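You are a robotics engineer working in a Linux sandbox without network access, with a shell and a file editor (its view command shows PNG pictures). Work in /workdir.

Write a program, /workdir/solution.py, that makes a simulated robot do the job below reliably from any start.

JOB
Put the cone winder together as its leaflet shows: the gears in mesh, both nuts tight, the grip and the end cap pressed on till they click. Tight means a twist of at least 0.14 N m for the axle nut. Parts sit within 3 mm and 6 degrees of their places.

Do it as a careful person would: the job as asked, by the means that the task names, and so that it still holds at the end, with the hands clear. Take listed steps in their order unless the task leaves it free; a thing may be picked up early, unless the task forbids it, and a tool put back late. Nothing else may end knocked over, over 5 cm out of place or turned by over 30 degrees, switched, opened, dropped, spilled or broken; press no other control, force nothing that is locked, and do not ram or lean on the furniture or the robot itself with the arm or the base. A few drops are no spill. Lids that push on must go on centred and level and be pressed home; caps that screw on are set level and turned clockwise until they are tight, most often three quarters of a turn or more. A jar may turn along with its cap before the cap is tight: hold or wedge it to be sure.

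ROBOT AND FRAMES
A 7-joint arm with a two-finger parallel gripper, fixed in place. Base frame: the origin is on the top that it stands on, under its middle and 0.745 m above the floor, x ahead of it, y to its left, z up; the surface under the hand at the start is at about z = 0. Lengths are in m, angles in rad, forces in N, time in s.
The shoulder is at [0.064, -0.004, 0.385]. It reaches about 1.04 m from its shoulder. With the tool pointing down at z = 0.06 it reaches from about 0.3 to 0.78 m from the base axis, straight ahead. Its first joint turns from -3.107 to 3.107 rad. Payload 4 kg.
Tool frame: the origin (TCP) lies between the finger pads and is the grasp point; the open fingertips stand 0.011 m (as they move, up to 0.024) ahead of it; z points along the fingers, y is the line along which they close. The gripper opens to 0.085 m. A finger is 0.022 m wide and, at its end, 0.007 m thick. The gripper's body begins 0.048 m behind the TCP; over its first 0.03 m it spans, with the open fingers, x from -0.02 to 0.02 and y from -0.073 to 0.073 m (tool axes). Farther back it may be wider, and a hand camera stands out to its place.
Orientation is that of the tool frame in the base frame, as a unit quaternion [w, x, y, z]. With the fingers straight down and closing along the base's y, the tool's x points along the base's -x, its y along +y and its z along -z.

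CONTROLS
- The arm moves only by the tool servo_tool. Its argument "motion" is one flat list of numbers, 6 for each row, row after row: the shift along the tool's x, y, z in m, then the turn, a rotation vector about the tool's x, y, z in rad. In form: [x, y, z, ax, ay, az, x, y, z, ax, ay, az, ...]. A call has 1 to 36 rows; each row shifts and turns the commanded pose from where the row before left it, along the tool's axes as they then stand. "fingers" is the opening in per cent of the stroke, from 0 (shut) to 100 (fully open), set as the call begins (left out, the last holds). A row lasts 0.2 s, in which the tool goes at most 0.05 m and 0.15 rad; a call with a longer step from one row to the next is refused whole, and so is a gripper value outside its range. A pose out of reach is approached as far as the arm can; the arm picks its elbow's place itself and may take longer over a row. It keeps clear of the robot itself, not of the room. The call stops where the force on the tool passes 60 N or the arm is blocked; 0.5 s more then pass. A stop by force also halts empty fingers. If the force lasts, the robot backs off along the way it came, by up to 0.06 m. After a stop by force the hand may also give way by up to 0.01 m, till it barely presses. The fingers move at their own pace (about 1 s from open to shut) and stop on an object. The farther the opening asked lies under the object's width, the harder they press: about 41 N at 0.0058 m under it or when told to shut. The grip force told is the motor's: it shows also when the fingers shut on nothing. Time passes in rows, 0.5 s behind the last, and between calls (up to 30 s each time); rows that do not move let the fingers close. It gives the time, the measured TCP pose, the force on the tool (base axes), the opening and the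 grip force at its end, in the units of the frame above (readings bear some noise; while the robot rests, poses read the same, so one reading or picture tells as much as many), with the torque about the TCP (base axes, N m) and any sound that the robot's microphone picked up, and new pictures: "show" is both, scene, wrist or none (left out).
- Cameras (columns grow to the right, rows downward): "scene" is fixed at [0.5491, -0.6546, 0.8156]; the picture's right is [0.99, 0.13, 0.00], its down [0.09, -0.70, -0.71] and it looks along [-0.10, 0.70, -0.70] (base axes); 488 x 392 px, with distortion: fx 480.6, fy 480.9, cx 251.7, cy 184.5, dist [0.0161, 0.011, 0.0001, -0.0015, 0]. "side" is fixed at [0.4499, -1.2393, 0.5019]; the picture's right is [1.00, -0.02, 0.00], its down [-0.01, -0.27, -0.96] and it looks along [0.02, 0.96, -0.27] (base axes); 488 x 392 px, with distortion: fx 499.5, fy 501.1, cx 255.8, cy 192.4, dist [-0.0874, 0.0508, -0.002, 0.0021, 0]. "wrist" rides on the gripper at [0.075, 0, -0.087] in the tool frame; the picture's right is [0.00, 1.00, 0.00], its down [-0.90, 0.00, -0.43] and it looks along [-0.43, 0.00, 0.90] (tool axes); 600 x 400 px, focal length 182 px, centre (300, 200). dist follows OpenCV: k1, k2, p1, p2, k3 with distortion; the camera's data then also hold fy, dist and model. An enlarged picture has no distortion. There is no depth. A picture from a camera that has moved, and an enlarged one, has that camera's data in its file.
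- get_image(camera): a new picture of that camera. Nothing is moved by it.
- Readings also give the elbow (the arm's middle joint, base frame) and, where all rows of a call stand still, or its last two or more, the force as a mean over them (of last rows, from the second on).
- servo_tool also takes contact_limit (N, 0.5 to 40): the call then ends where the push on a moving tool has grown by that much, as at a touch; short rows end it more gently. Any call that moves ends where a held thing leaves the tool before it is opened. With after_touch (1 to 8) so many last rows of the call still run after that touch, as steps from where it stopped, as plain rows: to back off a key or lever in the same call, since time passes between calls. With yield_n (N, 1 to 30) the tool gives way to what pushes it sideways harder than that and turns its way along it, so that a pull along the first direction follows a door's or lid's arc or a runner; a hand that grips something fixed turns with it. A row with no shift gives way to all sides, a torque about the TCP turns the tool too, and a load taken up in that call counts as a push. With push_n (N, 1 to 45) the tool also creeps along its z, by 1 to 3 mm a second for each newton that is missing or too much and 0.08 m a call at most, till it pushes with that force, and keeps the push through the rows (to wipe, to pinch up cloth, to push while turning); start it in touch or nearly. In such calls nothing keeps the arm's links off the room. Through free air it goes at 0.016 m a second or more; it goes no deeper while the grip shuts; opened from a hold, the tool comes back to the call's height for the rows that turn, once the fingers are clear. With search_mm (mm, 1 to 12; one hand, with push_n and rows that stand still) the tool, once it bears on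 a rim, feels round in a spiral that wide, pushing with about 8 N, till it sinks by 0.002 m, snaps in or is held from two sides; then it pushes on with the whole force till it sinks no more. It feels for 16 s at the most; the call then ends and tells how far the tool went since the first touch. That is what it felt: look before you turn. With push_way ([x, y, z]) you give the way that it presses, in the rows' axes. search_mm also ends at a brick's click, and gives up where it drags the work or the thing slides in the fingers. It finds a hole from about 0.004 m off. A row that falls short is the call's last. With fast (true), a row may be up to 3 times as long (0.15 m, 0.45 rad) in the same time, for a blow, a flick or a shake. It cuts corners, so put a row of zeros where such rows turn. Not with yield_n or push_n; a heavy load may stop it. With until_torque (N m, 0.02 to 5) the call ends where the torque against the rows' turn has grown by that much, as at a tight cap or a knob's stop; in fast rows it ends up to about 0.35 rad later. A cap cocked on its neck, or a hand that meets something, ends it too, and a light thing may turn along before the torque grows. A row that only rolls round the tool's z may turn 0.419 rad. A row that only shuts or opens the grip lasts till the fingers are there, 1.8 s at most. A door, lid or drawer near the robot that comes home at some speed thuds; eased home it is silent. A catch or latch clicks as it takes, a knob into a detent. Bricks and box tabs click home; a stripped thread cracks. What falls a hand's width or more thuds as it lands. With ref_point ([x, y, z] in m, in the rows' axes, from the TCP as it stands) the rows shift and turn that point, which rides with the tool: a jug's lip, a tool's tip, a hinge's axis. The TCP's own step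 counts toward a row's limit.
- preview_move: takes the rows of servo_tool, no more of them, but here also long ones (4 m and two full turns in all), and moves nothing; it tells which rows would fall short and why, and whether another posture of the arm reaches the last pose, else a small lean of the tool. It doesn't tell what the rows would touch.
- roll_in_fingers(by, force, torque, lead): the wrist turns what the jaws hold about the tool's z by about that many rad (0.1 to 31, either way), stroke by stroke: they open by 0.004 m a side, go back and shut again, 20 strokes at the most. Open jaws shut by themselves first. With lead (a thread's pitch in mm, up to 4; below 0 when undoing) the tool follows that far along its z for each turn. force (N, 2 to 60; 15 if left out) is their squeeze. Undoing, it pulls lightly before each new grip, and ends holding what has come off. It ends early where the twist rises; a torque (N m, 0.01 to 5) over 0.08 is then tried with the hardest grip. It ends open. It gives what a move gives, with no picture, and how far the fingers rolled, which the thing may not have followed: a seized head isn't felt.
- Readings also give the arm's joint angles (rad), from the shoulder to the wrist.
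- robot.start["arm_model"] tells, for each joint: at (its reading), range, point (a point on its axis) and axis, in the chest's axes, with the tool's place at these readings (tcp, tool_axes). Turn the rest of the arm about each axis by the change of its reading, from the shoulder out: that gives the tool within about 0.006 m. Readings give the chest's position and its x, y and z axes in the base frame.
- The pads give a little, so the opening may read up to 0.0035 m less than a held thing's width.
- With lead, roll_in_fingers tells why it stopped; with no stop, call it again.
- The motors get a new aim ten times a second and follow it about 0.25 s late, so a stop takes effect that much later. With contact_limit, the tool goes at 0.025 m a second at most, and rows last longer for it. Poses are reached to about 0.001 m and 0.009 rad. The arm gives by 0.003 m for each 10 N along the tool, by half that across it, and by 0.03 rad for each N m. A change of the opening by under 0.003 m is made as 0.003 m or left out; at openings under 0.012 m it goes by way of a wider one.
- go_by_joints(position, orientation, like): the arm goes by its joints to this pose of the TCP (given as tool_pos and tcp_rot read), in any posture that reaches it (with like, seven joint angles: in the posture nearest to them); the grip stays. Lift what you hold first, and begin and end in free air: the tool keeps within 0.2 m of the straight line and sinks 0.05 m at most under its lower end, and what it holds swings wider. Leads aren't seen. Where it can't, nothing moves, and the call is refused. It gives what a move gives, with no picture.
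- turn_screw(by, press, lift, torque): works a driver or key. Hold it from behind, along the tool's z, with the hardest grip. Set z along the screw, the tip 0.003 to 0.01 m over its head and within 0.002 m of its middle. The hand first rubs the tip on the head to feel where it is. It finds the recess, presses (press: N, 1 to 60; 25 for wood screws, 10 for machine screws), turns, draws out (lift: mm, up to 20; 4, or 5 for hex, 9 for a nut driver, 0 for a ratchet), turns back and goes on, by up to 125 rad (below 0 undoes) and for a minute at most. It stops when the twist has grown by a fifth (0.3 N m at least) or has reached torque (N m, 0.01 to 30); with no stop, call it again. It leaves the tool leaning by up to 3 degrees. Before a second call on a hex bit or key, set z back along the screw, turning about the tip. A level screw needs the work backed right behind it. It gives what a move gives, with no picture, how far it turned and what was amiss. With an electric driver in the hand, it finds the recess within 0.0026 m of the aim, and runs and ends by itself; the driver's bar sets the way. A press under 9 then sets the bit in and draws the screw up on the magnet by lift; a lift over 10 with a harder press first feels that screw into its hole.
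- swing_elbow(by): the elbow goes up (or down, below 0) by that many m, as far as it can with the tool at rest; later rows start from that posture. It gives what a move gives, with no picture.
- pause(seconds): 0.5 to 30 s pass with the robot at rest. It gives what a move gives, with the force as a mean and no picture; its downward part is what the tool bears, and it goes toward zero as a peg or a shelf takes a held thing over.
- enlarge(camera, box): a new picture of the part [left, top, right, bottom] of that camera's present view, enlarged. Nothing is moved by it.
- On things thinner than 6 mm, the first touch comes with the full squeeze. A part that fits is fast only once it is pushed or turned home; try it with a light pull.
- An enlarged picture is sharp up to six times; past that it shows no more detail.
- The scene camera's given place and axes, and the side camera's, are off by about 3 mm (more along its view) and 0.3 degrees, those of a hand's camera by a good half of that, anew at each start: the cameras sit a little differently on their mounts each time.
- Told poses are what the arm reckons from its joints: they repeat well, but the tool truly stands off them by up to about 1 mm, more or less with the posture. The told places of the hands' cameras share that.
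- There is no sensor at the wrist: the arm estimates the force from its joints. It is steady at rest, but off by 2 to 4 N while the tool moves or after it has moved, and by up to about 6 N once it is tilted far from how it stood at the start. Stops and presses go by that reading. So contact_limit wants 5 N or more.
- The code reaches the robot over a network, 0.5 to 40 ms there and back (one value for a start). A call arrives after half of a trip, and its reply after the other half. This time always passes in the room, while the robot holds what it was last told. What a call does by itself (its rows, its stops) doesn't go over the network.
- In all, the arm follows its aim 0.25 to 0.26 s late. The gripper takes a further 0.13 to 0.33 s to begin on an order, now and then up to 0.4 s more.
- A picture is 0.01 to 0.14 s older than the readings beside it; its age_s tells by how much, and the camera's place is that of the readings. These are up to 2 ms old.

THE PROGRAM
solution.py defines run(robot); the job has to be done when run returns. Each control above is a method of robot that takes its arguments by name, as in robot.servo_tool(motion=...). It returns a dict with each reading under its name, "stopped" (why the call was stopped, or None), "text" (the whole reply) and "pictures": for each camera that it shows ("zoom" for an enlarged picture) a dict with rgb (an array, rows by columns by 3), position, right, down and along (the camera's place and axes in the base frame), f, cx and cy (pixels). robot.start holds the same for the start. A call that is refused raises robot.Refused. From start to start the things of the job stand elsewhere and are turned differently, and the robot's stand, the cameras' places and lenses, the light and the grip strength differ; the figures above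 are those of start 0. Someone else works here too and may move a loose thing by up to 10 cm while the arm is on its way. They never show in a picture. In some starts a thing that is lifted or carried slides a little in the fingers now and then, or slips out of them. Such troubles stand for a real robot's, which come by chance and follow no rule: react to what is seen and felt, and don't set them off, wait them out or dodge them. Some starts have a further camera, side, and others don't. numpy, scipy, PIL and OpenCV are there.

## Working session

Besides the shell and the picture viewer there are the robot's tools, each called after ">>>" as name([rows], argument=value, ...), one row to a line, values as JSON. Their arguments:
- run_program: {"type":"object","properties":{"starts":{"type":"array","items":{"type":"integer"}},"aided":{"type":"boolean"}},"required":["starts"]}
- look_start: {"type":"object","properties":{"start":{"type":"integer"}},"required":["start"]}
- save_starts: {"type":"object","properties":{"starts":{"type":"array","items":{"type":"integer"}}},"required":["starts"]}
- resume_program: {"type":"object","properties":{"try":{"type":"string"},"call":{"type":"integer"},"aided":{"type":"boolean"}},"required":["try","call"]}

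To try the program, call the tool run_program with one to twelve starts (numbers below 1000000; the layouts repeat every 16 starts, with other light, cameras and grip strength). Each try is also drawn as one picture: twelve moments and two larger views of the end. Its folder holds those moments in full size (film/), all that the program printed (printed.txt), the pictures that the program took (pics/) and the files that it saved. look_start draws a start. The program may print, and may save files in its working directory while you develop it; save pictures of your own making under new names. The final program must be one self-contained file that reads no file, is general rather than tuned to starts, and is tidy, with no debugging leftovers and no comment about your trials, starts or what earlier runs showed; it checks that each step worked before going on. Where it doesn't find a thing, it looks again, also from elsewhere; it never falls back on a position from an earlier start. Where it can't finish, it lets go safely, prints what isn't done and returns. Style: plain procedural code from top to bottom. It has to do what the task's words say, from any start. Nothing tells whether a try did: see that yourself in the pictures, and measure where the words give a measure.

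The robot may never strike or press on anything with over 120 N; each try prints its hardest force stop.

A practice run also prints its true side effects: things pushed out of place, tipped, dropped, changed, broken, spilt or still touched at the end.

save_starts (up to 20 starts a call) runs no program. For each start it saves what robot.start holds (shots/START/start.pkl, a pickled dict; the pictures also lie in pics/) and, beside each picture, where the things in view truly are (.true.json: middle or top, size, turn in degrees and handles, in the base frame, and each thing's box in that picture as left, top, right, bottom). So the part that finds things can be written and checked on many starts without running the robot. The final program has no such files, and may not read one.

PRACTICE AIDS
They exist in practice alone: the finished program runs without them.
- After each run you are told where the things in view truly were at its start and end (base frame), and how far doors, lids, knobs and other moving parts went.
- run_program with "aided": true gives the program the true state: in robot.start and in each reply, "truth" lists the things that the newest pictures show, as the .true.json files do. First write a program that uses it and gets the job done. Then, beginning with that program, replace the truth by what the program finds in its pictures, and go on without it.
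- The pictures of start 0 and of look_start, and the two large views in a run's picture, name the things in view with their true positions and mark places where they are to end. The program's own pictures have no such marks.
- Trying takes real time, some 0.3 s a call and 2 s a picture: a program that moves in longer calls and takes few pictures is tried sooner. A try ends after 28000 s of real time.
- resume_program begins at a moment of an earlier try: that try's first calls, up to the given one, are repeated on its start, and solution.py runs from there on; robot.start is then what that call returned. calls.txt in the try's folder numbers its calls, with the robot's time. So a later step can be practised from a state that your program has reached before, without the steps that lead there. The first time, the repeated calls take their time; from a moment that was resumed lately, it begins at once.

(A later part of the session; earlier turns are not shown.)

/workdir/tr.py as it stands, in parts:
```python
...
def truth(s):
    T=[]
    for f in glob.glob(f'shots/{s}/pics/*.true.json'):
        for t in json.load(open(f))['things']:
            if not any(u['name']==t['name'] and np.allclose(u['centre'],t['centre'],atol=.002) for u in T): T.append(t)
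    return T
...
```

```bash
cd /workdir; cat dev/act.py; cat dev/e5.py dev/e4.py; cat tr.py p.sh mont.py
```

```text
from core import *
from scipy.spatial import cKDTree
import core
AX=np.array([.06,0,0])
def coords(T):
    p=T[:3,3]-AX; b=np.arctan2(p[1],p[0]); yaw=np.arctan2(T[0,1],-T[1,1])
    return np.array([np.hypot(p[0],p[1]),b,p[2],wrap(yaw-b),np.arctan2(T[:3,2]@unit(yaw),-T[2,2])])
def travel(T,z=.2):
    a,b=coords(S['aim']),coords(T); z=max(z,b[2]); path=[]
    up=a.copy(); up[2]=max(z,a[2]); over=b.copy(); over[2]=z
    for u,v in ((a,up),(up,over),(over,b)):
        d=v-u; n=int(np.ceil(max(np.linalg.norm([d[0],d[1]*max(u[0],v[0]),d[2]])/.045,(abs(d[1]+d[3])+abs(d[4]))/.14)))
        for c in u+d*np.arange(1,n+1)[:,None]/max(n,1): path.append(hand_pose(AX+c[0]*unit(c[1])+[0,0,c[2]],c[1]+c[3],c[4]))
    return servo(path+[T,T])
core.travel=travel
def hand_points(g):
    t=tip(g); h=g/2
    side=np.array([(.011,h,t),(.011,h+.007,t),(.011,h+.013,t-.007),(.014,h+.014,t-.037),(.015,h+.033,t-.045),(.02,.066+g/12,-.07),(.02,.06+g/6,-.09)])
    side=np.concatenate([np.linspace(a,b,int(np.linalg.norm(b-a)/.005)+2) for a,b in zip(side,side[1:])])
    P=[side*[k,s,1] for k in(-1,-.5,0,.5,1) for s in(-1,1)]
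    for x0,x1,y,z in ((.04,.097,.015,-.08),(-.055,-.03,.02,-.08),(-.02,.02,.03,-.048),(.03,.075,.048,-.137)):
        P.append(np.array([(x,v,z) for x in np.arange(x0,x1+.004,.007) for v in np.linspace(-y,y,7)]))
    P.append(np.array([r*unit(a)+[0,0,z] for r,z in((.04,-.1),(.047,-.15),(.047,-.2),(.05,-.25),(.06,-.3)) for a in np.arange(0,6.28,.3)]))
    return np.concatenate(P)
def surface(grids,step=.004):
    P=[]
    for V in grids:
        W=np.roll(V,-1,1)
        for a,b,c,d in np.stack([V[:-1],W[:-1],V[1:],W[1:]],2).reshape(-1,4,3):
            u=np.arange(0,1,min(1,step/max(np.linalg.norm(b-a),np.linalg.norm(d-c),1e-6)))[:,None,None]; v=np.arange(0,1,min(1,step/max(np.linalg.norm(c-a),1e-6)))[:,None]
            P.append(((a+(b-a)*u)*(1-v)+(c+(d-c)*u)*v).reshape(-1,3))
    P=np.concatenate(P); return P[np.unique(np.round(P/step*1.5),axis=0,return_index=True)[1]]
SKIN={k:surface(v) for k,v in SHAPES.items()}
BOARD_SKIN=surface([block(150,60,0,18),*PINS])
LEAF_SKIN=np.array([(x,.146+t*.135,t*.265) for x in np.arange(-.21,.211,.006) for t in np.linspace(0,1,50)])
def obstacles(but=None):
    return cKDTree(np.concatenate([apply(S['B'],BOARD_SKIN),apply(S['B'],LEAF_SKIN)]+[apply(p['T'],SKIN[p['kind']]) for p in S['parts'] if p is not but]))
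def in_reach(T):
    d=np.linalg.norm(apply(T,[0,0,-.3095])-[.06,0,.385]); return .262<d<.715 and abs(coords(T)[3])<(2.6 if coords(T)[0]>.35 else 1.6)
def grasp_pose(kind,T,yaw,tilt=0.):
    w,z=HOLD[kind]
    return hand_pose(T[:3,3]+[0,0,z+.004*np.cos(tilt)+.011*abs(np.sin(tilt))*(z<.02)],yaw,tilt)@pose((0,0,.004-tip(w)))
def raised(T,dz): return pose((0,0,dz))@T
def plan(part,T,yaws=None,tilts=(0,),want=None):
    kind=part['kind']; tree=obstacles(part); H=hand_points(HOLD[kind][0]+.014); best=None
    if yaws is None: yaws=yaw_of(T)+np.arange(4)*np.pi/2 if kind=='guide' else np.radians(np.arange(0,360,5))
    for tilt in tilts:
        for yaw in yaws:
            G=grasp_pose(kind,T,yaw,tilt)
            if not(in_reach(G) and in_reach(raised(G,.08)) and in_reach(raised(G,.21-G[2,3]))): continue
            P=apply(G,H); room=tree.query(P,distance_upper_bound=.05)[0].min()
            if kind=='crank': room=min(room,.004+np.linalg.norm((P[P[:,2]<T[2,3]+.042]-apply(T,[-.037,0,0]))[:,:2],axis=1).min())
            v=min(room,.02)*100+min(room,.006)*500-.2*abs(wrap(yaw-(yaw_of(S['B'])-np.pi/2 if want is None else want)))-3*abs(tilt)
            if best is None or v>best[0]: best=(v,G,yaw,tilt,room)
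    return best and best[1:]
def spin_search(kind,pic,T,covers=(),shift=10):
    m=MODELS[kind]; n=TEETH.get(kind)
    turns=np.arange(8)/8*2*np.pi/n if n else np.arange(18)*np.pi/18
    T=max((T@flat((0,0,0),a) for a in turns),key=lambda U:best_shift(pic,*outline(m,pic,U,covers)[1:],shift)[1])
    return T
PIN=solid(CRANK_PIN)
def look_part(part,search=True):
    kind=part['kind']; T=part['T']; m=MODELS[kind]
    pic=snap(T[:3,3]+[0,0,HEIGHT[kind]/2],max(2*RADIUS[kind],HEIGHT[kind]*.6)+.025); cov=finger_cover(pic,pic['gap'])
    turns=kind in TEETH or kind=='guide'
    if turns and search: T=spin_search(kind,pic,T,cov,20)
    T,sc,_=fit(m,[pic],T,[.005,.005,0,0,0,.1*turns],covers=cov,shift=24)
    if kind=='crank' and search:
        T=max((T@flat((0,0,0),k*np.pi/16) for k in range(32)),key=lambda U:best_shift(pic,*outline(PIN,pic,U)[1:],1,1,1.2)[1])
    dump(draw(pic,m,T,cov)); print(' look',kind,np.round(T[:3,3],4),round(np.degrees(yaw_of(T)),1),round(sc,2)); part['T']=T; return sc
def look_held(part):
    kind=part['kind']; m=MODELS[kind]; T=tool()@part['held']; w=HOLD[kind][0]
    pic=snap(T[:3,3]+[0,0,HEIGHT[kind]/2.5],max(2*RADIUS[kind],HEIGHT[kind]*.6)+.025); cov=finger_cover(pic,w)
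    F=tool()@pose((0,0,tip(w)-.005))
    if kind in TEETH: T=max((T@flat((0,0,0),a) for a in np.arange(-4,4)/8*2*np.pi/TEETH[kind]),key=lambda U:best_shift(pic,*outline(m,pic,U,cov)[1:],10)[1])
    T,sc,_=fit(m,[pic],T,[.001,.001,.0005,.003,.02,.03*(kind in TEETH or kind=='guide')],F,cov,shift=10)
    H=inv(tool())@T; D=inv(part['held'])@H
    print(' held',kind,np.round(H[:3,3]*1e3,2),'change',np.round((H-part['held'])[:3,3]*1e3,2),np.round(np.degrees(Rot.from_matrix(H[:3,:3]@part['held'][:3,:3].T).as_rotvec()),2),round(sc,2))
    dump(draw(pic,m,T,cov)); part['held']=H; return sc
def pick(part,yaws=None):
    kind=part['kind']; w=HOLD[kind][0]
    G,yaw,tilt,room=plan(part,part['T'],tilts=(0,-.2,.2,-.35,.35,-.5,.5,-.62,.62))
    fingers(w+.014); lift=max(.05,HEIGHT[kind]-HOLD[kind][1]+.025)
    travel(raised(G,lift),.21)
    if look_part(part)<.3:
        S['lost']=S.get('lost',0)+1; assert S['lost']<4
        S['robot'].get_image(camera='scene'); snap(camera='scene')
        c=min((t for t in S['truth'] if KIND.get(t['name'])==kind and t['foot_top_z'][0]<.005),key=lambda t:np.linalg.norm(t['centre']-part['T'][:3,3])); print('MOVED',c); part['T']=flat((*c['centre'][:2],0),np.radians(c['yaw'])); return pick(part,yaws)
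    G,yaw,tilt,room=plan(part,part['T'],yaws(part) if yaws else None,(tilt,),yaw); print(' grasp',kind,np.round([yaw,tilt,room],3))
    travel(raised(G,lift),0)
    move(raised(G,.02)); r=move(G,.005,contact_limit=12)
    r=fingers(w-(.003 if kind=='cone' else .007)); print(' shut',r['finger_gap'],r['gripper_force'])
    if r['gripper_force']<5: return pick(part,yaws)
    part['held']=inv(tool())@part['T']; part['held'][1,3]=0
    move(raised(S['aim'],.06),.02); look_held(part)
    return tilt
def look_pin(at,top):
    P=apply(S['B'],[at[0]*MM,at[1]*MM,top*MM-.005]); pic=snap(P,.05)
    cov=finger_cover(pic,pic['gap'])+[(MODELS[p['kind']],p['T'] if 'held' not in p else tool()@p['held']) for p in S['parts'] if np.linalg.norm((p['T'][:3,3]-P)[:2])<.1 or 'held' in p]
    T,sc,_=fit(BOARD,[pic],S['B'],[.001,.001,.0003,0,0,0],covers=cov,shift=6)
    print(' pin',np.round((T-S['B'])[:3,3]*1e3,2),round(sc,2)); dump(draw(pic,BOARD,T,cov)); return T
def put(part,at,seat,top,turn=None,base=None,off=(0,0),release=True):
    kind=part['kind']; w=HOLD[kind][0]
    def goal(B): return B@flat((at[0]*MM+off[0]*MM,at[1]*MM+off[1]*MM,seat*MM),turn or 0)
    T=goal(S['B']); own=yaw_of(inv(hand_pose((0,0,0),0))@flat((0,0,0),0)) 
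    rel=yaw_of(hand_pose((0,0,0),0)@part['held'])
    n=TEETH.get(kind,2) if kind!='crank' else 1
    yaws=None if turn is None else yaw_of(T)-rel+np.arange(n)*2*np.pi/n
    G,yaw,_,room=plan(part,T,yaws); print(' place',kind,np.round([yaw,room],3))
    def aim(B): return flat(goal(B)[:3,3],yaw+rel)@inv(part['held'])
    if turn is not None: print(' want',np.degrees(turn),np.degrees(yaw+rel-yaw_of(S['B'])))
    up=(top-seat)*MM
    travel(raised(aim(S['B']),up+.012)@pose((-RADIUS[kind]-.02,0,0)),.21+HOLD[kind][1]*.5)
    B=look_pin(at,top) if base is None else S['B']
    look_held(part); print(S['r']['finger_gap'],S['r']['gripper_force']); G=aim(B); move(raised(G,up+.012)); move(raised(G,up+.003))
    r=move(raised(G,.0),.004,contact_limit=8); left=(tool()-G)[2,3]; print(' left',round(left*1e3,1))
    if left>.002 and kind not in('grip','cap') and not(kind=='spindle' and left<.014):
        r=servo([S['aim']]*2,push_n=10,search_mm=3); left=(tool()-G)[2,3]; print(' left',round(left*1e3,1))
    S['v']=0
    if release: let_go(part)
    return G
def let_go(part):
    part['T']=tool()@part.pop('held'); fingers(HOLD[part['kind']][0]+.012); move(raised(S['aim'],.08))
KIND={'white spacer collar':'collar','large crank gear':'crank','dark idler gear':'idler','geared spindle':'spindle','empty green card cone':'cone','yarn guide':'guide','blue tension roller':'roller','axle nut':'nut','red crank grip':'grip','black end cap':'cap'}
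def truth_parts(robot):
    return [dict(kind=KIND[t['name']],T=flat((*t['centre'][:2],0),np.radians(t['yaw']))) for t in robot.start['truth'] if t['name'] in KIND]

def forward(q):
    m=S['arm']; T=pose(S['chest']); J=[]
    for a,p,u in zip(np.array(q)-m['at'],np.array(m['point']),np.array(m['axis'])):
        J.append((apply(T,p),T[:3,:3]@u)); R=cv2.Rodrigues(u*a)[0]; D=np.eye(4); D[:3,:3]=R; D[:3,3]=p-R@p; T=T@D
    E=np.eye(4); E[:3,:3]=np.transpose(m['tool_axes']); E[:3,3]=m['tcp']; T=T@E
    return T,np.array([[*np.cross(u,T[:3,3]-p),*u] for p,u in J]).T
def posture(T):
    w=apply(T,[0,0,-.3095])-[.06,0,.385]; d=np.linalg.norm(w); b=np.arctan2(w[1],w[0]); U,F=.4208,.3143
    if not .255<d<.725: return None
    q2=np.arccos(w[2]/d)-np.arccos((U*U+d*d-F*F)/(2*U*d)); q4=np.arccos((d*d-U*U-F*F)/(2*U*F))
    q=np.array([b,q2,0,q4,0,np.arctan2(T[:3,2]@unit(b),T[2,2])%(2*np.pi)-q2-q4,wrap(np.arctan2(T[0,1],-T[1,1])-b)])
    for _ in range(8):
        A,J=forward(q); e=np.r_[T[:3,3]-A[:3,3],Rot.from_matrix(T[:3,:3]@A[:3,:3].T).as_rotvec()]
        if np.abs(e).max()<1e-3: return q if abs(q[6])<2.9 else None
        q=q+J.T@np.linalg.solve(J@J.T+1e-5*np.eye(6),e)
def jump(T):
    q=posture(T); x,y,z,w=Rot.from_matrix(T[:3,:3]).as_quat(); t=S['r']['clock']; t0=time.time(); q0=np.array(S['r']['joint angles'])
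    r=S['r']=S['robot'].go_by_joints(position=T[:3,3].tolist(),orientation=[w,x,y,z],like=q.tolist()); S['aim']=T
    if 0: print('   jump',np.round(q0-q,2),'->',np.round(r['joint angles']-q,2),np.round((tool()-T)[:3,3]*1e3,1),round(r['clock']-t,1),round(time.time()-t0,1),r['stopped'])
def travel(T,z=.2):
    A=S['aim']
    if z>0:
        if A[2,3]<z-.002: move(raised(A,z-A[2,3]))
        jump(raised(T,max(0,z-T[2,3])))
    return move(T)
core.travel=travel
_start=start
def start(robot):
    _start(robot)
    if 'arm_model' in robot.start:
        S['arm']=robot.start['arm_model']; S['chest']=np.array(robot.start['chest position'])
def save(name): pickle.dump({k:S[k] for k in('B','cal','parts','aim','mount','arm','chest')},open(f'/workdir/dev/{name}.pkl','wb')); open('saved.txt','a').write(f"{name} {S['r']['clock']}\n")
def load(name): S.update(pickle.load(open(f'/workdir/dev/{name}.pkl','rb')))
def get(kind,yaws=None):
    part=max((p for p in S['parts'] if p['kind']==kind and not p.get('done')),key=lambda p:p['T'][0,3]); part['done']=1
    print('==',kind,S['r']['clock'])
    if pick(part,yaws)!=0:
        G=flat((.48,.0,0),yaw_of(tool()@part['held']))@inv(part['held']); travel(raised(G,.02)); move(raised(G,-.001),.004,contact_limit=8); let_go(part); part['T']=flat((.48,.0,0),yaw_of(part['T'])); pick(part,yaws)
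    return part

def look_placed(part):
    kind=part['kind']; T=part['T']; m=MODELS[kind]
    pic=snap(T[:3,3]+[0,0,.01],2*RADIUS[kind]+.02); cov=finger_cover(pic,pic['gap'])+[(MODELS[p['kind']],p['T']) for p in S['parts'] if p is not part and 'held' not in p and np.linalg.norm((p['T']-T)[:2,3])<.1]
    T=max((T@flat((0,0,0),a) for a in np.arange(-4,4)/8*2*np.pi/TEETH[kind]),key=lambda U:best_shift(pic,*outline(m,pic,U,cov)[1:],6)[1])
    T,sc,_=fit(m,[pic],T,[.001,.001,.001,0,0,.05],covers=cov,shift=8)
    if kind=='crank': T=max((T@flat((0,0,0),k*np.pi/16) for k in range(-3,4)),key=lambda U:best_shift(pic,*outline(PIN,pic,U)[1:],1,1,1.2)[1])
    L=inv(S['B'])@T; dump(draw(pic,m,T,cov)); print(' placed',kind,np.round(L[:3,3]*1e3,1),round(np.degrees(yaw_of(L)),1),round(sc,2)); part['T']=T; return yaw_of(L)
import sys; sys.path.insert(0,'/workdir/dev')
from act import *
def run(robot):
    start(robot); S['parts']=truth_parts(robot)
    B,sc=rough_board([snap(camera='scene')])
    c=B[:3,3]; b=np.arctan2(c[1],c[0])
    travel(hand_pose(c+[0,0,.3],b-2.2),.33)
    B,sc=rough_board([snap(c,.5)],c,.25,.002)
    S['B']=B=calibrate(B)
    for x,top in((-88,64.3),(-7.4,64.3),(44.2,66.8)): put(get('collar'),(x,0),18,top)
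    put(get('crank',lambda p:yaw_of(p['T'])+np.radians(np.r_[-50:51:5,130:231:5])),(-88,0),28,64.3,0.)
    put(get('idler'),(-7.4,0),28,64.3,np.pi/18)
    snap(apply(B,[-.03,0,.04]),.15)
    nut=get('nut'); save('s1')
import sys; sys.path.insert(0,'/workdir/dev')
from core import *
def run(robot):
    start(robot)
    B,sc=rough_board([snap(camera='scene')]); print(B[:3,3],np.degrees(yaw_of(B)),sc)
    c=B[:3,3]; b=np.arctan2(c[1],c[0])
    travel(hand_pose(c+[0,0,.3],b-2.2),.33)
    B,sc=rough_board([snap(c,.5)],c,.25,.002); print(B[:3,3],np.degrees(yaw_of(B)),sc)
    B=calibrate(B)
    pickle.dump((B,S['cal']),open('/workdir/dev/state.pkl','wb'))
    G=[np.array(t['centre']) for t in robot.start['truth'] if 'grip' in t['name']][0]
    D=[]
    for yaw in (b-2.2,b-1.2,b-.2):
        for off in (0,.15):
            travel(hand_pose(G+(off-.074)*unit(yaw)+[0,0,.12],yaw,-.4*(off>0)),.18); D.append(snap(G,.07))
    pickle.dump(D,open('grip.pkl','wb'))
    sd=robot.start['pictures']['side']; a=np.arctan2(sd['along'][1],sd['along'][0]); H=[]
    for yaw,g in ((a+np.pi/2,.085),(a+np.pi,.085),(a+np.pi,.03)):
        p=apply(B,[0,-.12,.16]); travel(hand_pose(p,yaw),.18); fingers(g)
        u=pixels(picture(sd),apply(inv(picture(sd)['T']),p+[0,0,.07]))
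        z=robot.enlarge(camera='side',box=[u[0]-65,u[1]-52,u[0]+65,u[1]+52])['pictures']['zoom']; H.append((picture(z),tool()))
    pickle.dump(H,open('hand.pkl','wb'))
import json,glob,pickle,numpy as np
def truth(s):
    T=[]
    for f in glob.glob(f'shots/{s}/pics/*.true.json'):
        for t in json.load(open(f))['things']:
            if not any(u['name']==t['name'] and np.allclose(u['centre'],t['centre'],atol=.002) for u in T): T.append(t)
    return T
if __name__=='__main__':
    import matplotlib; matplotlib.use('Agg')
d=$(ls -d runs/*/ | tail -1); [ -n "$1" ] && d=$(ls -d runs/$1*/ | tail -1); echo $d
sed -E 's/\| (tcp_rot|mean force|moment)[^|]*//g' $d/printed.txt | cut -c1-${2:-260}
import sys
from PIL import Image
def mont(files,out,cols=3,scale=1):
    ims=[Image.open(f).convert('RGB') for f in files]
    w=max(i.width for i in ims);h=max(i.height for i in ims)
    rows=(len(ims)+cols-1)//cols
    M=Image.new('RGB',(w*cols,h*rows))
    for k,i in enumerate(ims): M.paste(i,((k%cols)*w,(k//cols)*h))
    if scale!=1: M=M.resize((int(M.width*scale),int(M.height*scale)),Image.LANCZOS)
    M.save(out)
if __name__=='__main__':
    mont(sys.argv[4:],sys.argv[1],int(sys.argv[2]),float(sys.argv[3]))
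```

```bash
cd /workdir; cat dev/e3.py; ls runs/020_start10 runs/020_start10/film; python3 -c "
import tr
for t in tr.truth(0): print(t)
"
```

```text
def run(robot):
    init(robot)
    T={}
    for t in robot.start['truth']: T.setdefault(t['name'],np.array(t['centre']))
    print(np.round(fk([0]*7)[2],4),np.round(fk([0]*7)[3],3),np.round(fk([0]*7)[0],4),np.round(fk([0]*7)[1],3))
    D=[]
    def shot(tag,P,k):
        z=zoom(robot,P,k)['pictures']['zoom']; D.append((tag,z,{k:v for k,v in S['r'].items() if k not in('pictures','truth')}))
    C=np.array([.465,-.005,.02]); u=np.array([.68,-.73,0]); v=np.array([.73,.68,0])
    for yaw in [-2.4,-1.2,0.,1.2,2.4]:
        for a in [-.08,.08]:
            c=C+a*u
            p=c-.045*np.array([np.cos(yaw),np.sin(yaw),0]); p[2]=.15
            if a<0: r=joints_to(robot,p+[0,0,.03],down(yaw)); print(brief(r))
            move(robot,p,down(yaw)); keep(robot.pause(seconds=.5))
            if a<0:
                shot('board',C-.085*u,3); shot('board',C-.02*u,4)
            else:
                shot('board',C+.115*u,3.5); shot('board',C+.04*u,4)
    for n in ['white spacer collar','large crank gear','dark idler gear','geared spindle','empty green card cone','yarn guide','blue tension roller','axle nut','black end cap']:
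        P=T[n]
        far=np.hypot(*P[:2])>.65
        for yaw,off,tilt,zz in [(-2.6,0,0,.15),(-2.6,.19,-.5,.15),(-1.4,.19,-.5,.15)]:
            if far: yaw-=.2
            if P[2]<.03 and n not in('blue tension roller',): zz=.13
            e=np.array([np.cos(yaw),np.sin(yaw),0])
            R=down(yaw,tilt)
            cam=P+off*e
            p=cam-R@[.074,0,-.087]; p[2]=zz
            if off==0 and far: p+=.1*e
            try: joints_to(robot,p+[0,0,.04],R)
            except robot.Refused as ex: print(n,'refused',ex); continue
            r=move(robot,p,R); keep(robot.pause(seconds=.5))
            shot(n,P,6 if P[2]<.015 else 3.5)
        c=robot.start['pictures']['side']; uu,vv=project(c,P)[0]
        D.append((n,robot.enlarge(camera='side',box=[uu-40,vv-32,uu+40,vv+32])['pictures']['zoom'],None))
    pickle.dump(D,open('data.pkl','wb'))
    joints_to(robot,[.45,-.1,.2],down(-2.4))
    rng=np.random.default_rng(0)
    for k in range(6):
        p=np.array([.45,-.1,.2])+rng.uniform(-.03,.03,3)
        s=''
        for i in range(6):
            r=move(robot,p,down(-2.4)); s+=str(np.round((r['tool_pos']-p)*1e3,1))
        print(s)
    print('descending')
    for k in range(6):
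        p=np.array([.45,-.1,.2])+rng.uniform(-.03,.03,3)
        s=''
        for i in range(6):
            p[2]-=.004
            r=move(robot,p,down(-2.4)); s+=str(np.round((r['tool_pos']-p)*1e3,1))
        print(s)
runs/020_start10:
calls.txt
dbg_001.png
dbg_002.png
dbg_003.png
dbg_004.png
dbg_005.png
dbg_006.png
dbg_007.png
dbg_008.png
dbg_009.png
dbg_010.png
dbg_011.png
dbg_012.png
dbg_013.png
film
film.png
log.txt
pics
printed.txt
saved.txt
solution.py

runs/020_start10/film:
00_552s.png
01_552s.png
02_581s.png
03_581s.png
04_581s.png
05_581s.png
06_613s.png
07_613s.png
08_613s.png
09_613s.png
10_635s.png
11_635s.png
{'name': 'white spacer collar', 'centre': [0.38, -0.091, 0.005], 'size': [0.02, 0.019, 0.01], 'yaw': -36.0, 'tilt': 0, 'foot_top_z': [0.0, 0.01], 'box': [104, 162, 118, 172]}
{'name': 'white spacer collar', 'centre': [0.572, 0.012, 0.005], 'size': [0.02, 0.019, 0.01], 'yaw': -102.0, 'tilt': 0, 'foot_top_z': [0.0, 0.01], 'box': [178, 234, 187, 242]}
{'name': 'white spacer collar', 'centre': [0.574, -0.189, 0.005], 'size': [0.02, 0.019, 0.01], 'yaw': 50.0, 'tilt': 0, 'foot_top_z': [0.0, 0.01], 'box': [101, 235, 112, 243]}
{'name': 'large crank gear', 'centre': [0.302, 0.223, 0.018], 'size': [0.108, 0.108, 0.036], 'yaw': 44.0, 'tilt': 0, 'foot_top_z': [0.0, 0.036], 'box': [222, 97, 278, 156]}
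{'name': 'dark idler gear', 'centre': [0.387, 0.317, 0.012], 'size': [0.063, 0.063, 0.024], 'yaw': 64.0, 'tilt': 0, 'foot_top_z': [0.0, 0.024], 'box': [284, 155, 313, 185]}
{'name': 'geared spindle', 'centre': [0.406, -0.177, 0.05], 'size': [0.054, 0.051, 0.099], 'yaw': 29.0, 'tilt': 0, 'foot_top_z': [0.0, 0.099], 'box': [14, 166, 92, 200]}
{'name': 'empty green card cone', 'centre': [0.777, -0.055, 0.055], 'size': [0.051, 0.051, 0.11], 'yaw': -144.0, 'tilt': 0, 'foot_top_z': [0.0, 0.11]}
{'name': 'yarn guide', 'centre': [0.678, -0.093, 0.053], 'size': [0.022, 0.04, 0.106], 'yaw': 123.0, 'tilt': 0, 'foot_top_z': [0.0, 0.106], 'box': [141, 261, 166, 284]}
{'name': 'blue tension roller', 'centre': [0.6, -0.139, 0.012], 'size': [0.026, 0.025, 0.024], 'yaw': -106.0, 'tilt': 0, 'foot_top_z': [0.0, 0.024], 'box': [118, 242, 136, 255]}
{'name': 'axle nut', 'centre': [0.486, -0.202, 0.007], 'size': [0.022, 0.021, 0.013], 'yaw': -87.0, 'tilt': 0, 'foot_top_z': [0.0, 0.013], 'box': [76, 205, 90, 215]}
{'name': 'axle nut', 'centre': [0.31, -0.067, 0.007], 'size': [0.022, 0.021, 0.013], 'yaw': -91.0, 'tilt': 0, 'foot_top_z': [0.0, 0.013], 'box': [98, 127, 113, 139]}
{'name': 'red crank grip', 'centre': [0.174, -0.056, 0.024], 'size': [0.023, 0.023, 0.048], 'yaw': -151.0, 'tilt': 0, 'foot_top_z': [0.0, 0.048], 'box': [39, 29, 86, 54]}
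{'name': 'black end cap', 'centre': [0.508, 0.064, 0.007], 'size': [0.018, 0.018, 0.013], 'yaw': -5.0, 'tilt': 0, 'foot_top_z': [0.0, 0.013], 'box': [192, 213, 201, 222]}
{'name': 'shaft lever', 'centre': [0.344, 0.363, 0.006], 'size': [0.014, 0.054, 0.012], 'yaw': -45.0, 'tilt': 0, 'foot_top_z': [0.0, 0.012], 'box': [309, 138, 332, 162]}
{'name': 'shaft lever', 'centre': [0.313, 0.394, 0.006], 'size': [0.014, 0.054, 0.012], 'yaw': -45.0, 'tilt': 0, 'foot_top_z': [0.0, 0.012], 'box': [325, 121, 348, 147]}
{'name': 'shaft lever', 'centre': [0.282, 0.425, 0.006], 'size': [0.014, 0.054, 0.012], 'yaw': -45.0, 'tilt': 0, 'foot_top_z': [0.0, 0.012], 'box': [342, 103, 366, 131]}
```

View /workdir/start0/pics/000_scene.png

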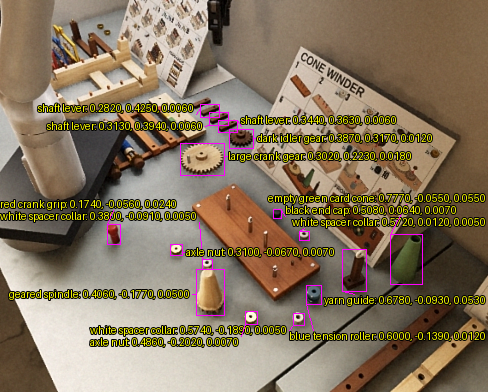

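```bash
cd /workdir; python3 -c "
import tr,collections
for s in range(16):
    T=tr.truth(s)
    print(s,dict(collections.Counter(t['name'] for t in T if t['name'] not in ('white spacer collar','large crank gear','dark idler gear','geared spindle','empty green card cone','yarn guide','blue tension roller','axle nut','red crank grip','black end cap'))))
"; tail -30 runs/020_start10/printed.txt | cut -c1-220; ls runs/023_start18 runs/023_start18/pics
```

```text
0 {'shaft lever': 3}
1 {}
2 {}
3 {}
4 {}
5 {'bare cloth roller': 1}
6 {'dark swift arm': 1, 'pale swift arm': 1}
7 {'shaft lever': 2, 'cone winder leaflet': 1}
8 {}
9 {}
10 {}
11 {'castle top': 1, 'shaft lever': 2}
12 {'cone winder leaflet': 1, 'shaft lever': 2}
13 {}
14 {}
15 {}
 shut 0.0332 21.2
 held spindle [-0.55  1.62 83.09] change [-0.1   1.62  0.09] [-0.12  0.06 -0.33] 0.56
 place spindle [10.946  0.032]
 want 116.87844908426923 451.16416336998356
 pin [ 0.1  -0.09  0.14] 0.63
 held spindle [-0.22  1.66 83.62] change [0.33 0.04 0.53] [0.09 0.3  0.06] 0.57
0.0332 21.6
 left -0.4
left -0.0003557001753211053
 placed spindle [44.7  0.6 27.8] 91.0 0.66
== guide 581.4
 look guide [0.5987 0.4331 0.    ] -2.1 0.77
 grasp guide [4.675 0.    0.04 ]
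 shut 0.0139 29.3
 held guide [ 0.16  1.09 69.8 ] change [ 0.15  1.09 -0.1 ] [0.15 0.32 0.14] 0.71
 place guide [-1.57   0.005]
 want 0.0 2.596624720413574e-15
 pin [-0.17 -0.03  0.14] 0.74
 held guide [ 0.3   1.51 69.67] change [ 0.14  0.42 -0.13] [-0.04  0.19  0.03] 0.72
0.0139 29.1
 left -0.2
== cone 607.5
 look cone [0.4362 0.1276 0.    ] -173.0 0.75
 grasp cone [4.712 0.      inf]
 shut 0.0281 7.3
 held cone [9.0000e-02 3.5000e-01 1.0401e+02] change [-0.32  0.35  0.02] [ 0.04 -0.02 -0.  ] 0.56
 place cone [4.712 0.01 ]
 held cone [  0.27   0.91 104.03] change [0.18 0.56 0.01] [ 0.06  0.23 -0.  ] 0.57
0.0281 7.2
 left 0.5
runs/023_start18:
calls.txt
film
film.png
log.txt
pics
printed.txt
solution.py
survey.pkl

runs/023_start18/pics:
000_scene.json
000_scene.png
000_side.json
000_side.png
000_wrist.json
000_wrist.png
001_zoom.json
001_zoom.png
005_zoom.json
005_zoom.png
009_wrist.json
009_wrist.png
010_zoom.json
010_zoom.png
011_zoom.json
011_zoom.png
015_wrist.json
015_wrist.png
016_zoom.json
016_zoom.png
017_zoom.json
017_zoom.png
021_wrist.json
021_wrist.png
022_zoom.json
022_zoom.png
023_zoom.json
023_zoom.png
027_wrist.json
027_wrist.png
028_zoom.json
028_zoom.png
029_zoom.json
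029_zoom.png
034_zoom.json
034_zoom.png
037_zoom.json
037_zoom.png
041_zoom.json
041_zoom.png
044_zoom.json
044_zoom.png
048_zoom.json
048_zoom.png
051_zoom.json
051_zoom.png
```

```bash
cd /workdir; d=runs/023_start19/pics; python3 mont.py /tmp/m.png 3 0.8 $d/034_zoom.png $d/037_zoom.png $d/041_zoom.png $d/044_zoom.png $d/048_zoom.png $d/051_zoom.png 2>&1 || ls $d; python3 -c "
from PIL import Image; print(Image.open('/tmp/m.png').size)"; cut -c1-230 runs/023_start19/log.txt | tail -28
```

```text
Traceback (most recent call last):
  File "/workdir/mont.py", line 12, in <module>
    mont(sys.argv[4:],sys.argv[1],int(sys.argv[2]),float(sys.argv[3]))
    ~~~~^^^^^^^^^^^^^^^^^^^^^^^^^^^^^^^^^^^^^^^^^^^^^^^^^^^^^^^^^^^^^^
  File "/workdir/mont.py", line 4, in mont
    ims=[Image.open(f).convert('RGB') for f in files]
         ~~~~~~~~~~^^^
FileNotFoundError: [Errno 2] No such file or directory: 'runs/023_start19/pics/034_zoom.png'
000_scene.json
000_scene.png
000_side.json
000_side.png
000_wrist.json
000_wrist.png
001_zoom.json
001_zoom.png
005_zoom.json
005_zoom.png
009_wrist.json
009_wrist.png
010_zoom.json
010_zoom.png
011_zoom.json
011_zoom.png
015_wrist.json
015_wrist.png
016_zoom.json
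016_zoom.png
017_zoom.json
017_zoom.png
021_wrist.json
021_wrist.png
022_zoom.json
022_zoom.png
023_zoom.json
023_zoom.png
027_wrist.json
027_wrist.png
028_zoom.json
028_zoom.png
029_zoom.json
029_zoom.png
035_zoom.json
035_zoom.png
039_zoom.json
039_zoom.png
042_zoom.json
042_zoom.png
046_zoom.json
046_zoom.png
049_zoom.json
049_zoom.png
053_zoom.json
053_zoom.png
(1500, 667)
18 enlarge {'camera': 'wrist'} 
19 enlarge {'camera': 'wrist'} 
20 go_by_joints {} t: 38.0 | p: [0.3224, -0.5348, 0.1699] | F: [-1.7, -1.6, -0.9] | gap: 0.0851 | grip: 0.0 | q: [-1.129, 0.899, -0.028, 1.234, 0.026, 1.007, 2.344]
21 servo_tool {'motion': 2} t: 38.9 | p: [0.3224, -0.5348, 0.1701] | F: [-1.8, -1.6, -0.8] | gap: 0.0851 | grip: 0.1 | q: [-1.129, 0.899, -0.026, 1.234, 0.026, 1.007, 2.342]
22 get_image {'camera': 'wrist'} 
23 enlarge {'camera': 'wrist'} 
24 enlarge {'camera': 'wrist'} 
board [ 0.3201 -0.5359  0.    ] -89.95 mount [ 0.0753  0.     -0.0872] [ 0.89  0.91 -0.94] [5.12 1.51 0.54] 38.9
25 servo_tool {'motion': 6} t: 41.9 | p: [0.322, -0.5348, 0.3207] | F: [-0.2, -1.3, -1.5] | gap: 0.0851 | grip: 0.1 | q: [-1.136, 0.75, -0.042, 1.021, 0.03, 1.368, 2.344]
26 go_by_joints {} t: 47.1 | p: [0.1677, -0.3815, 0.3389] | F: [-0.4, 0.1, 0.6] | gap: 0.0851 | grip: 0.0 | q: [-1.274, 0.278, 0.037, 1.759, -0.016, 1.107, 0.787]
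27 go_by_joints {} t: 50.0 | p: [0.1125, -0.2761, 0.32] | F: [-0.1, -2.2, -1.5] | gap: 0.0851 | grip: 0.0 | q: [-1.349, 0.045, 0.042, 2.117, -0.003, 0.977, 0.007]
28 servo_tool {'motion': 2} t: 50.9 | p: [0.1125, -0.2763, 0.32] | F: [-0.2, -1.9, -1.3] | gap: 0.0851 | grip: 0.0 | q: [-1.349, 0.047, 0.042, 2.117, -0.002, 0.977, 0.009]
29 enlarge {'camera': 'wrist'} 
30 go_by_joints {} t: 53.3 | p: [0.1158, -0.4962, 0.3195] | F: [-2.1, -0.9, 0.3] | gap: 0.0851 | grip: 0.1 | q: [-1.429, 0.518, 0.047, 1.447, -0.021, 1.175, 0.024]
31 servo_tool {'motion': 2} t: 54.2 | p: [0.116, -0.496, 0.32] | F: [-2.2, -0.9, 0.6] | gap: 0.0851 | grip: 0.1 | q: [-1.429, 0.517, 0.047, 1.449, -0.021, 1.173, 0.024]
32 enlarge {'camera': 'wrist'} 
33 go_by_joints {} t: 55.8 | p: [0.1128, -0.6611, 0.3202] | F: [-0.7, 1.0, -0.9] | gap: 0.0851 | grip: 0.0 | q: [-1.477, 0.717, 0.031, 1.124, -0.024, 1.028, 0.017]
34 servo_tool {'motion': 2} t: 56.7 | p: [0.1125, -0.6611, 0.3201] | F: [-0.9, 0.8, -0.4] | gap: 0.0851 | grip: 0.0 | q: [-1.48, 0.714, 0.03, 1.131, -0.026, 1.019, 0.019]
35 enlarge {'camera': 'wrist'} 
36 go_by_joints {} t: 59.1 | p: [0.3604, -0.6326, 0.32] | F: [-1.3, -1.0, -0.8] | gap: 0.0851 | grip: 0.0 | q: [-1.124, 0.728, 0.012, 1.143, -0.016, 0.873, 0.009]
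37 servo_tool {'motion': 2} t: 60.8 | p: [0.3607, -0.6314, 0.3198] | F: [-1.7, -1.2, 0.1] | gap: 0.0851 | grip: 0.0 | q: [-1.122, 0.728, 0.014, 1.147, -0.016, 0.871, 0.007]
38 enlarge {'camera': 'wrist'} 
39 go_by_joints {} t: 62.8 | p: [0.3505, -0.5008, 0.3207] | F: [-1.4, -1.1, 0.1] | gap: 0.0851 | grip: 0.0 | q: [-1.044, 0.705, 0.007, 1.105, -0.005, 1.33, 0.0]
40 servo_tool {'motion': 2} t: 63.7 | p: [0.3503, -0.5011, 0.3203] | F: [-1.4, -0.8, 0.4] | gap: 0.0851 | grip: 0.1 | q: [-1.044, 0.707, 0.007, 1.103, -0.005, 1.33, 0.0]
41 enlarge {'camera': 'wrist'} 
42 go_by_joints {} t: 65.9 | p: [0.39, -0.2893, 0.3204] | F: [-1.4, -1.9, -0.3] | gap: 0.0851 | grip: 0.1 | q: [-0.747, 0.386, -0.035, 1.663, 0.019, 1.086, -0.016]
43 servo_tool {'motion': 2} t: 66.8 | p: [0.3899, -0.2898, 0.32] | F: [-1.4, -2.0, -0.1] | gap: 0.0851 | grip: 0.0 | q: [-0.749, 0.387, -0.037, 1.662, 0.017, 1.087, -0.014]
44 enlarge {'camera': 'wrist'} 
```

```bash
cd /workdir; d=runs/023_start19/pics; python3 mont.py /tmp/m.png 3 0.9 $d/035_zoom.png $d/039_zoom.png $d/042_zoom.png $d/046_zoom.png $d/049_zoom.png $d/053_zoom.png
```

```text
(no output)
```

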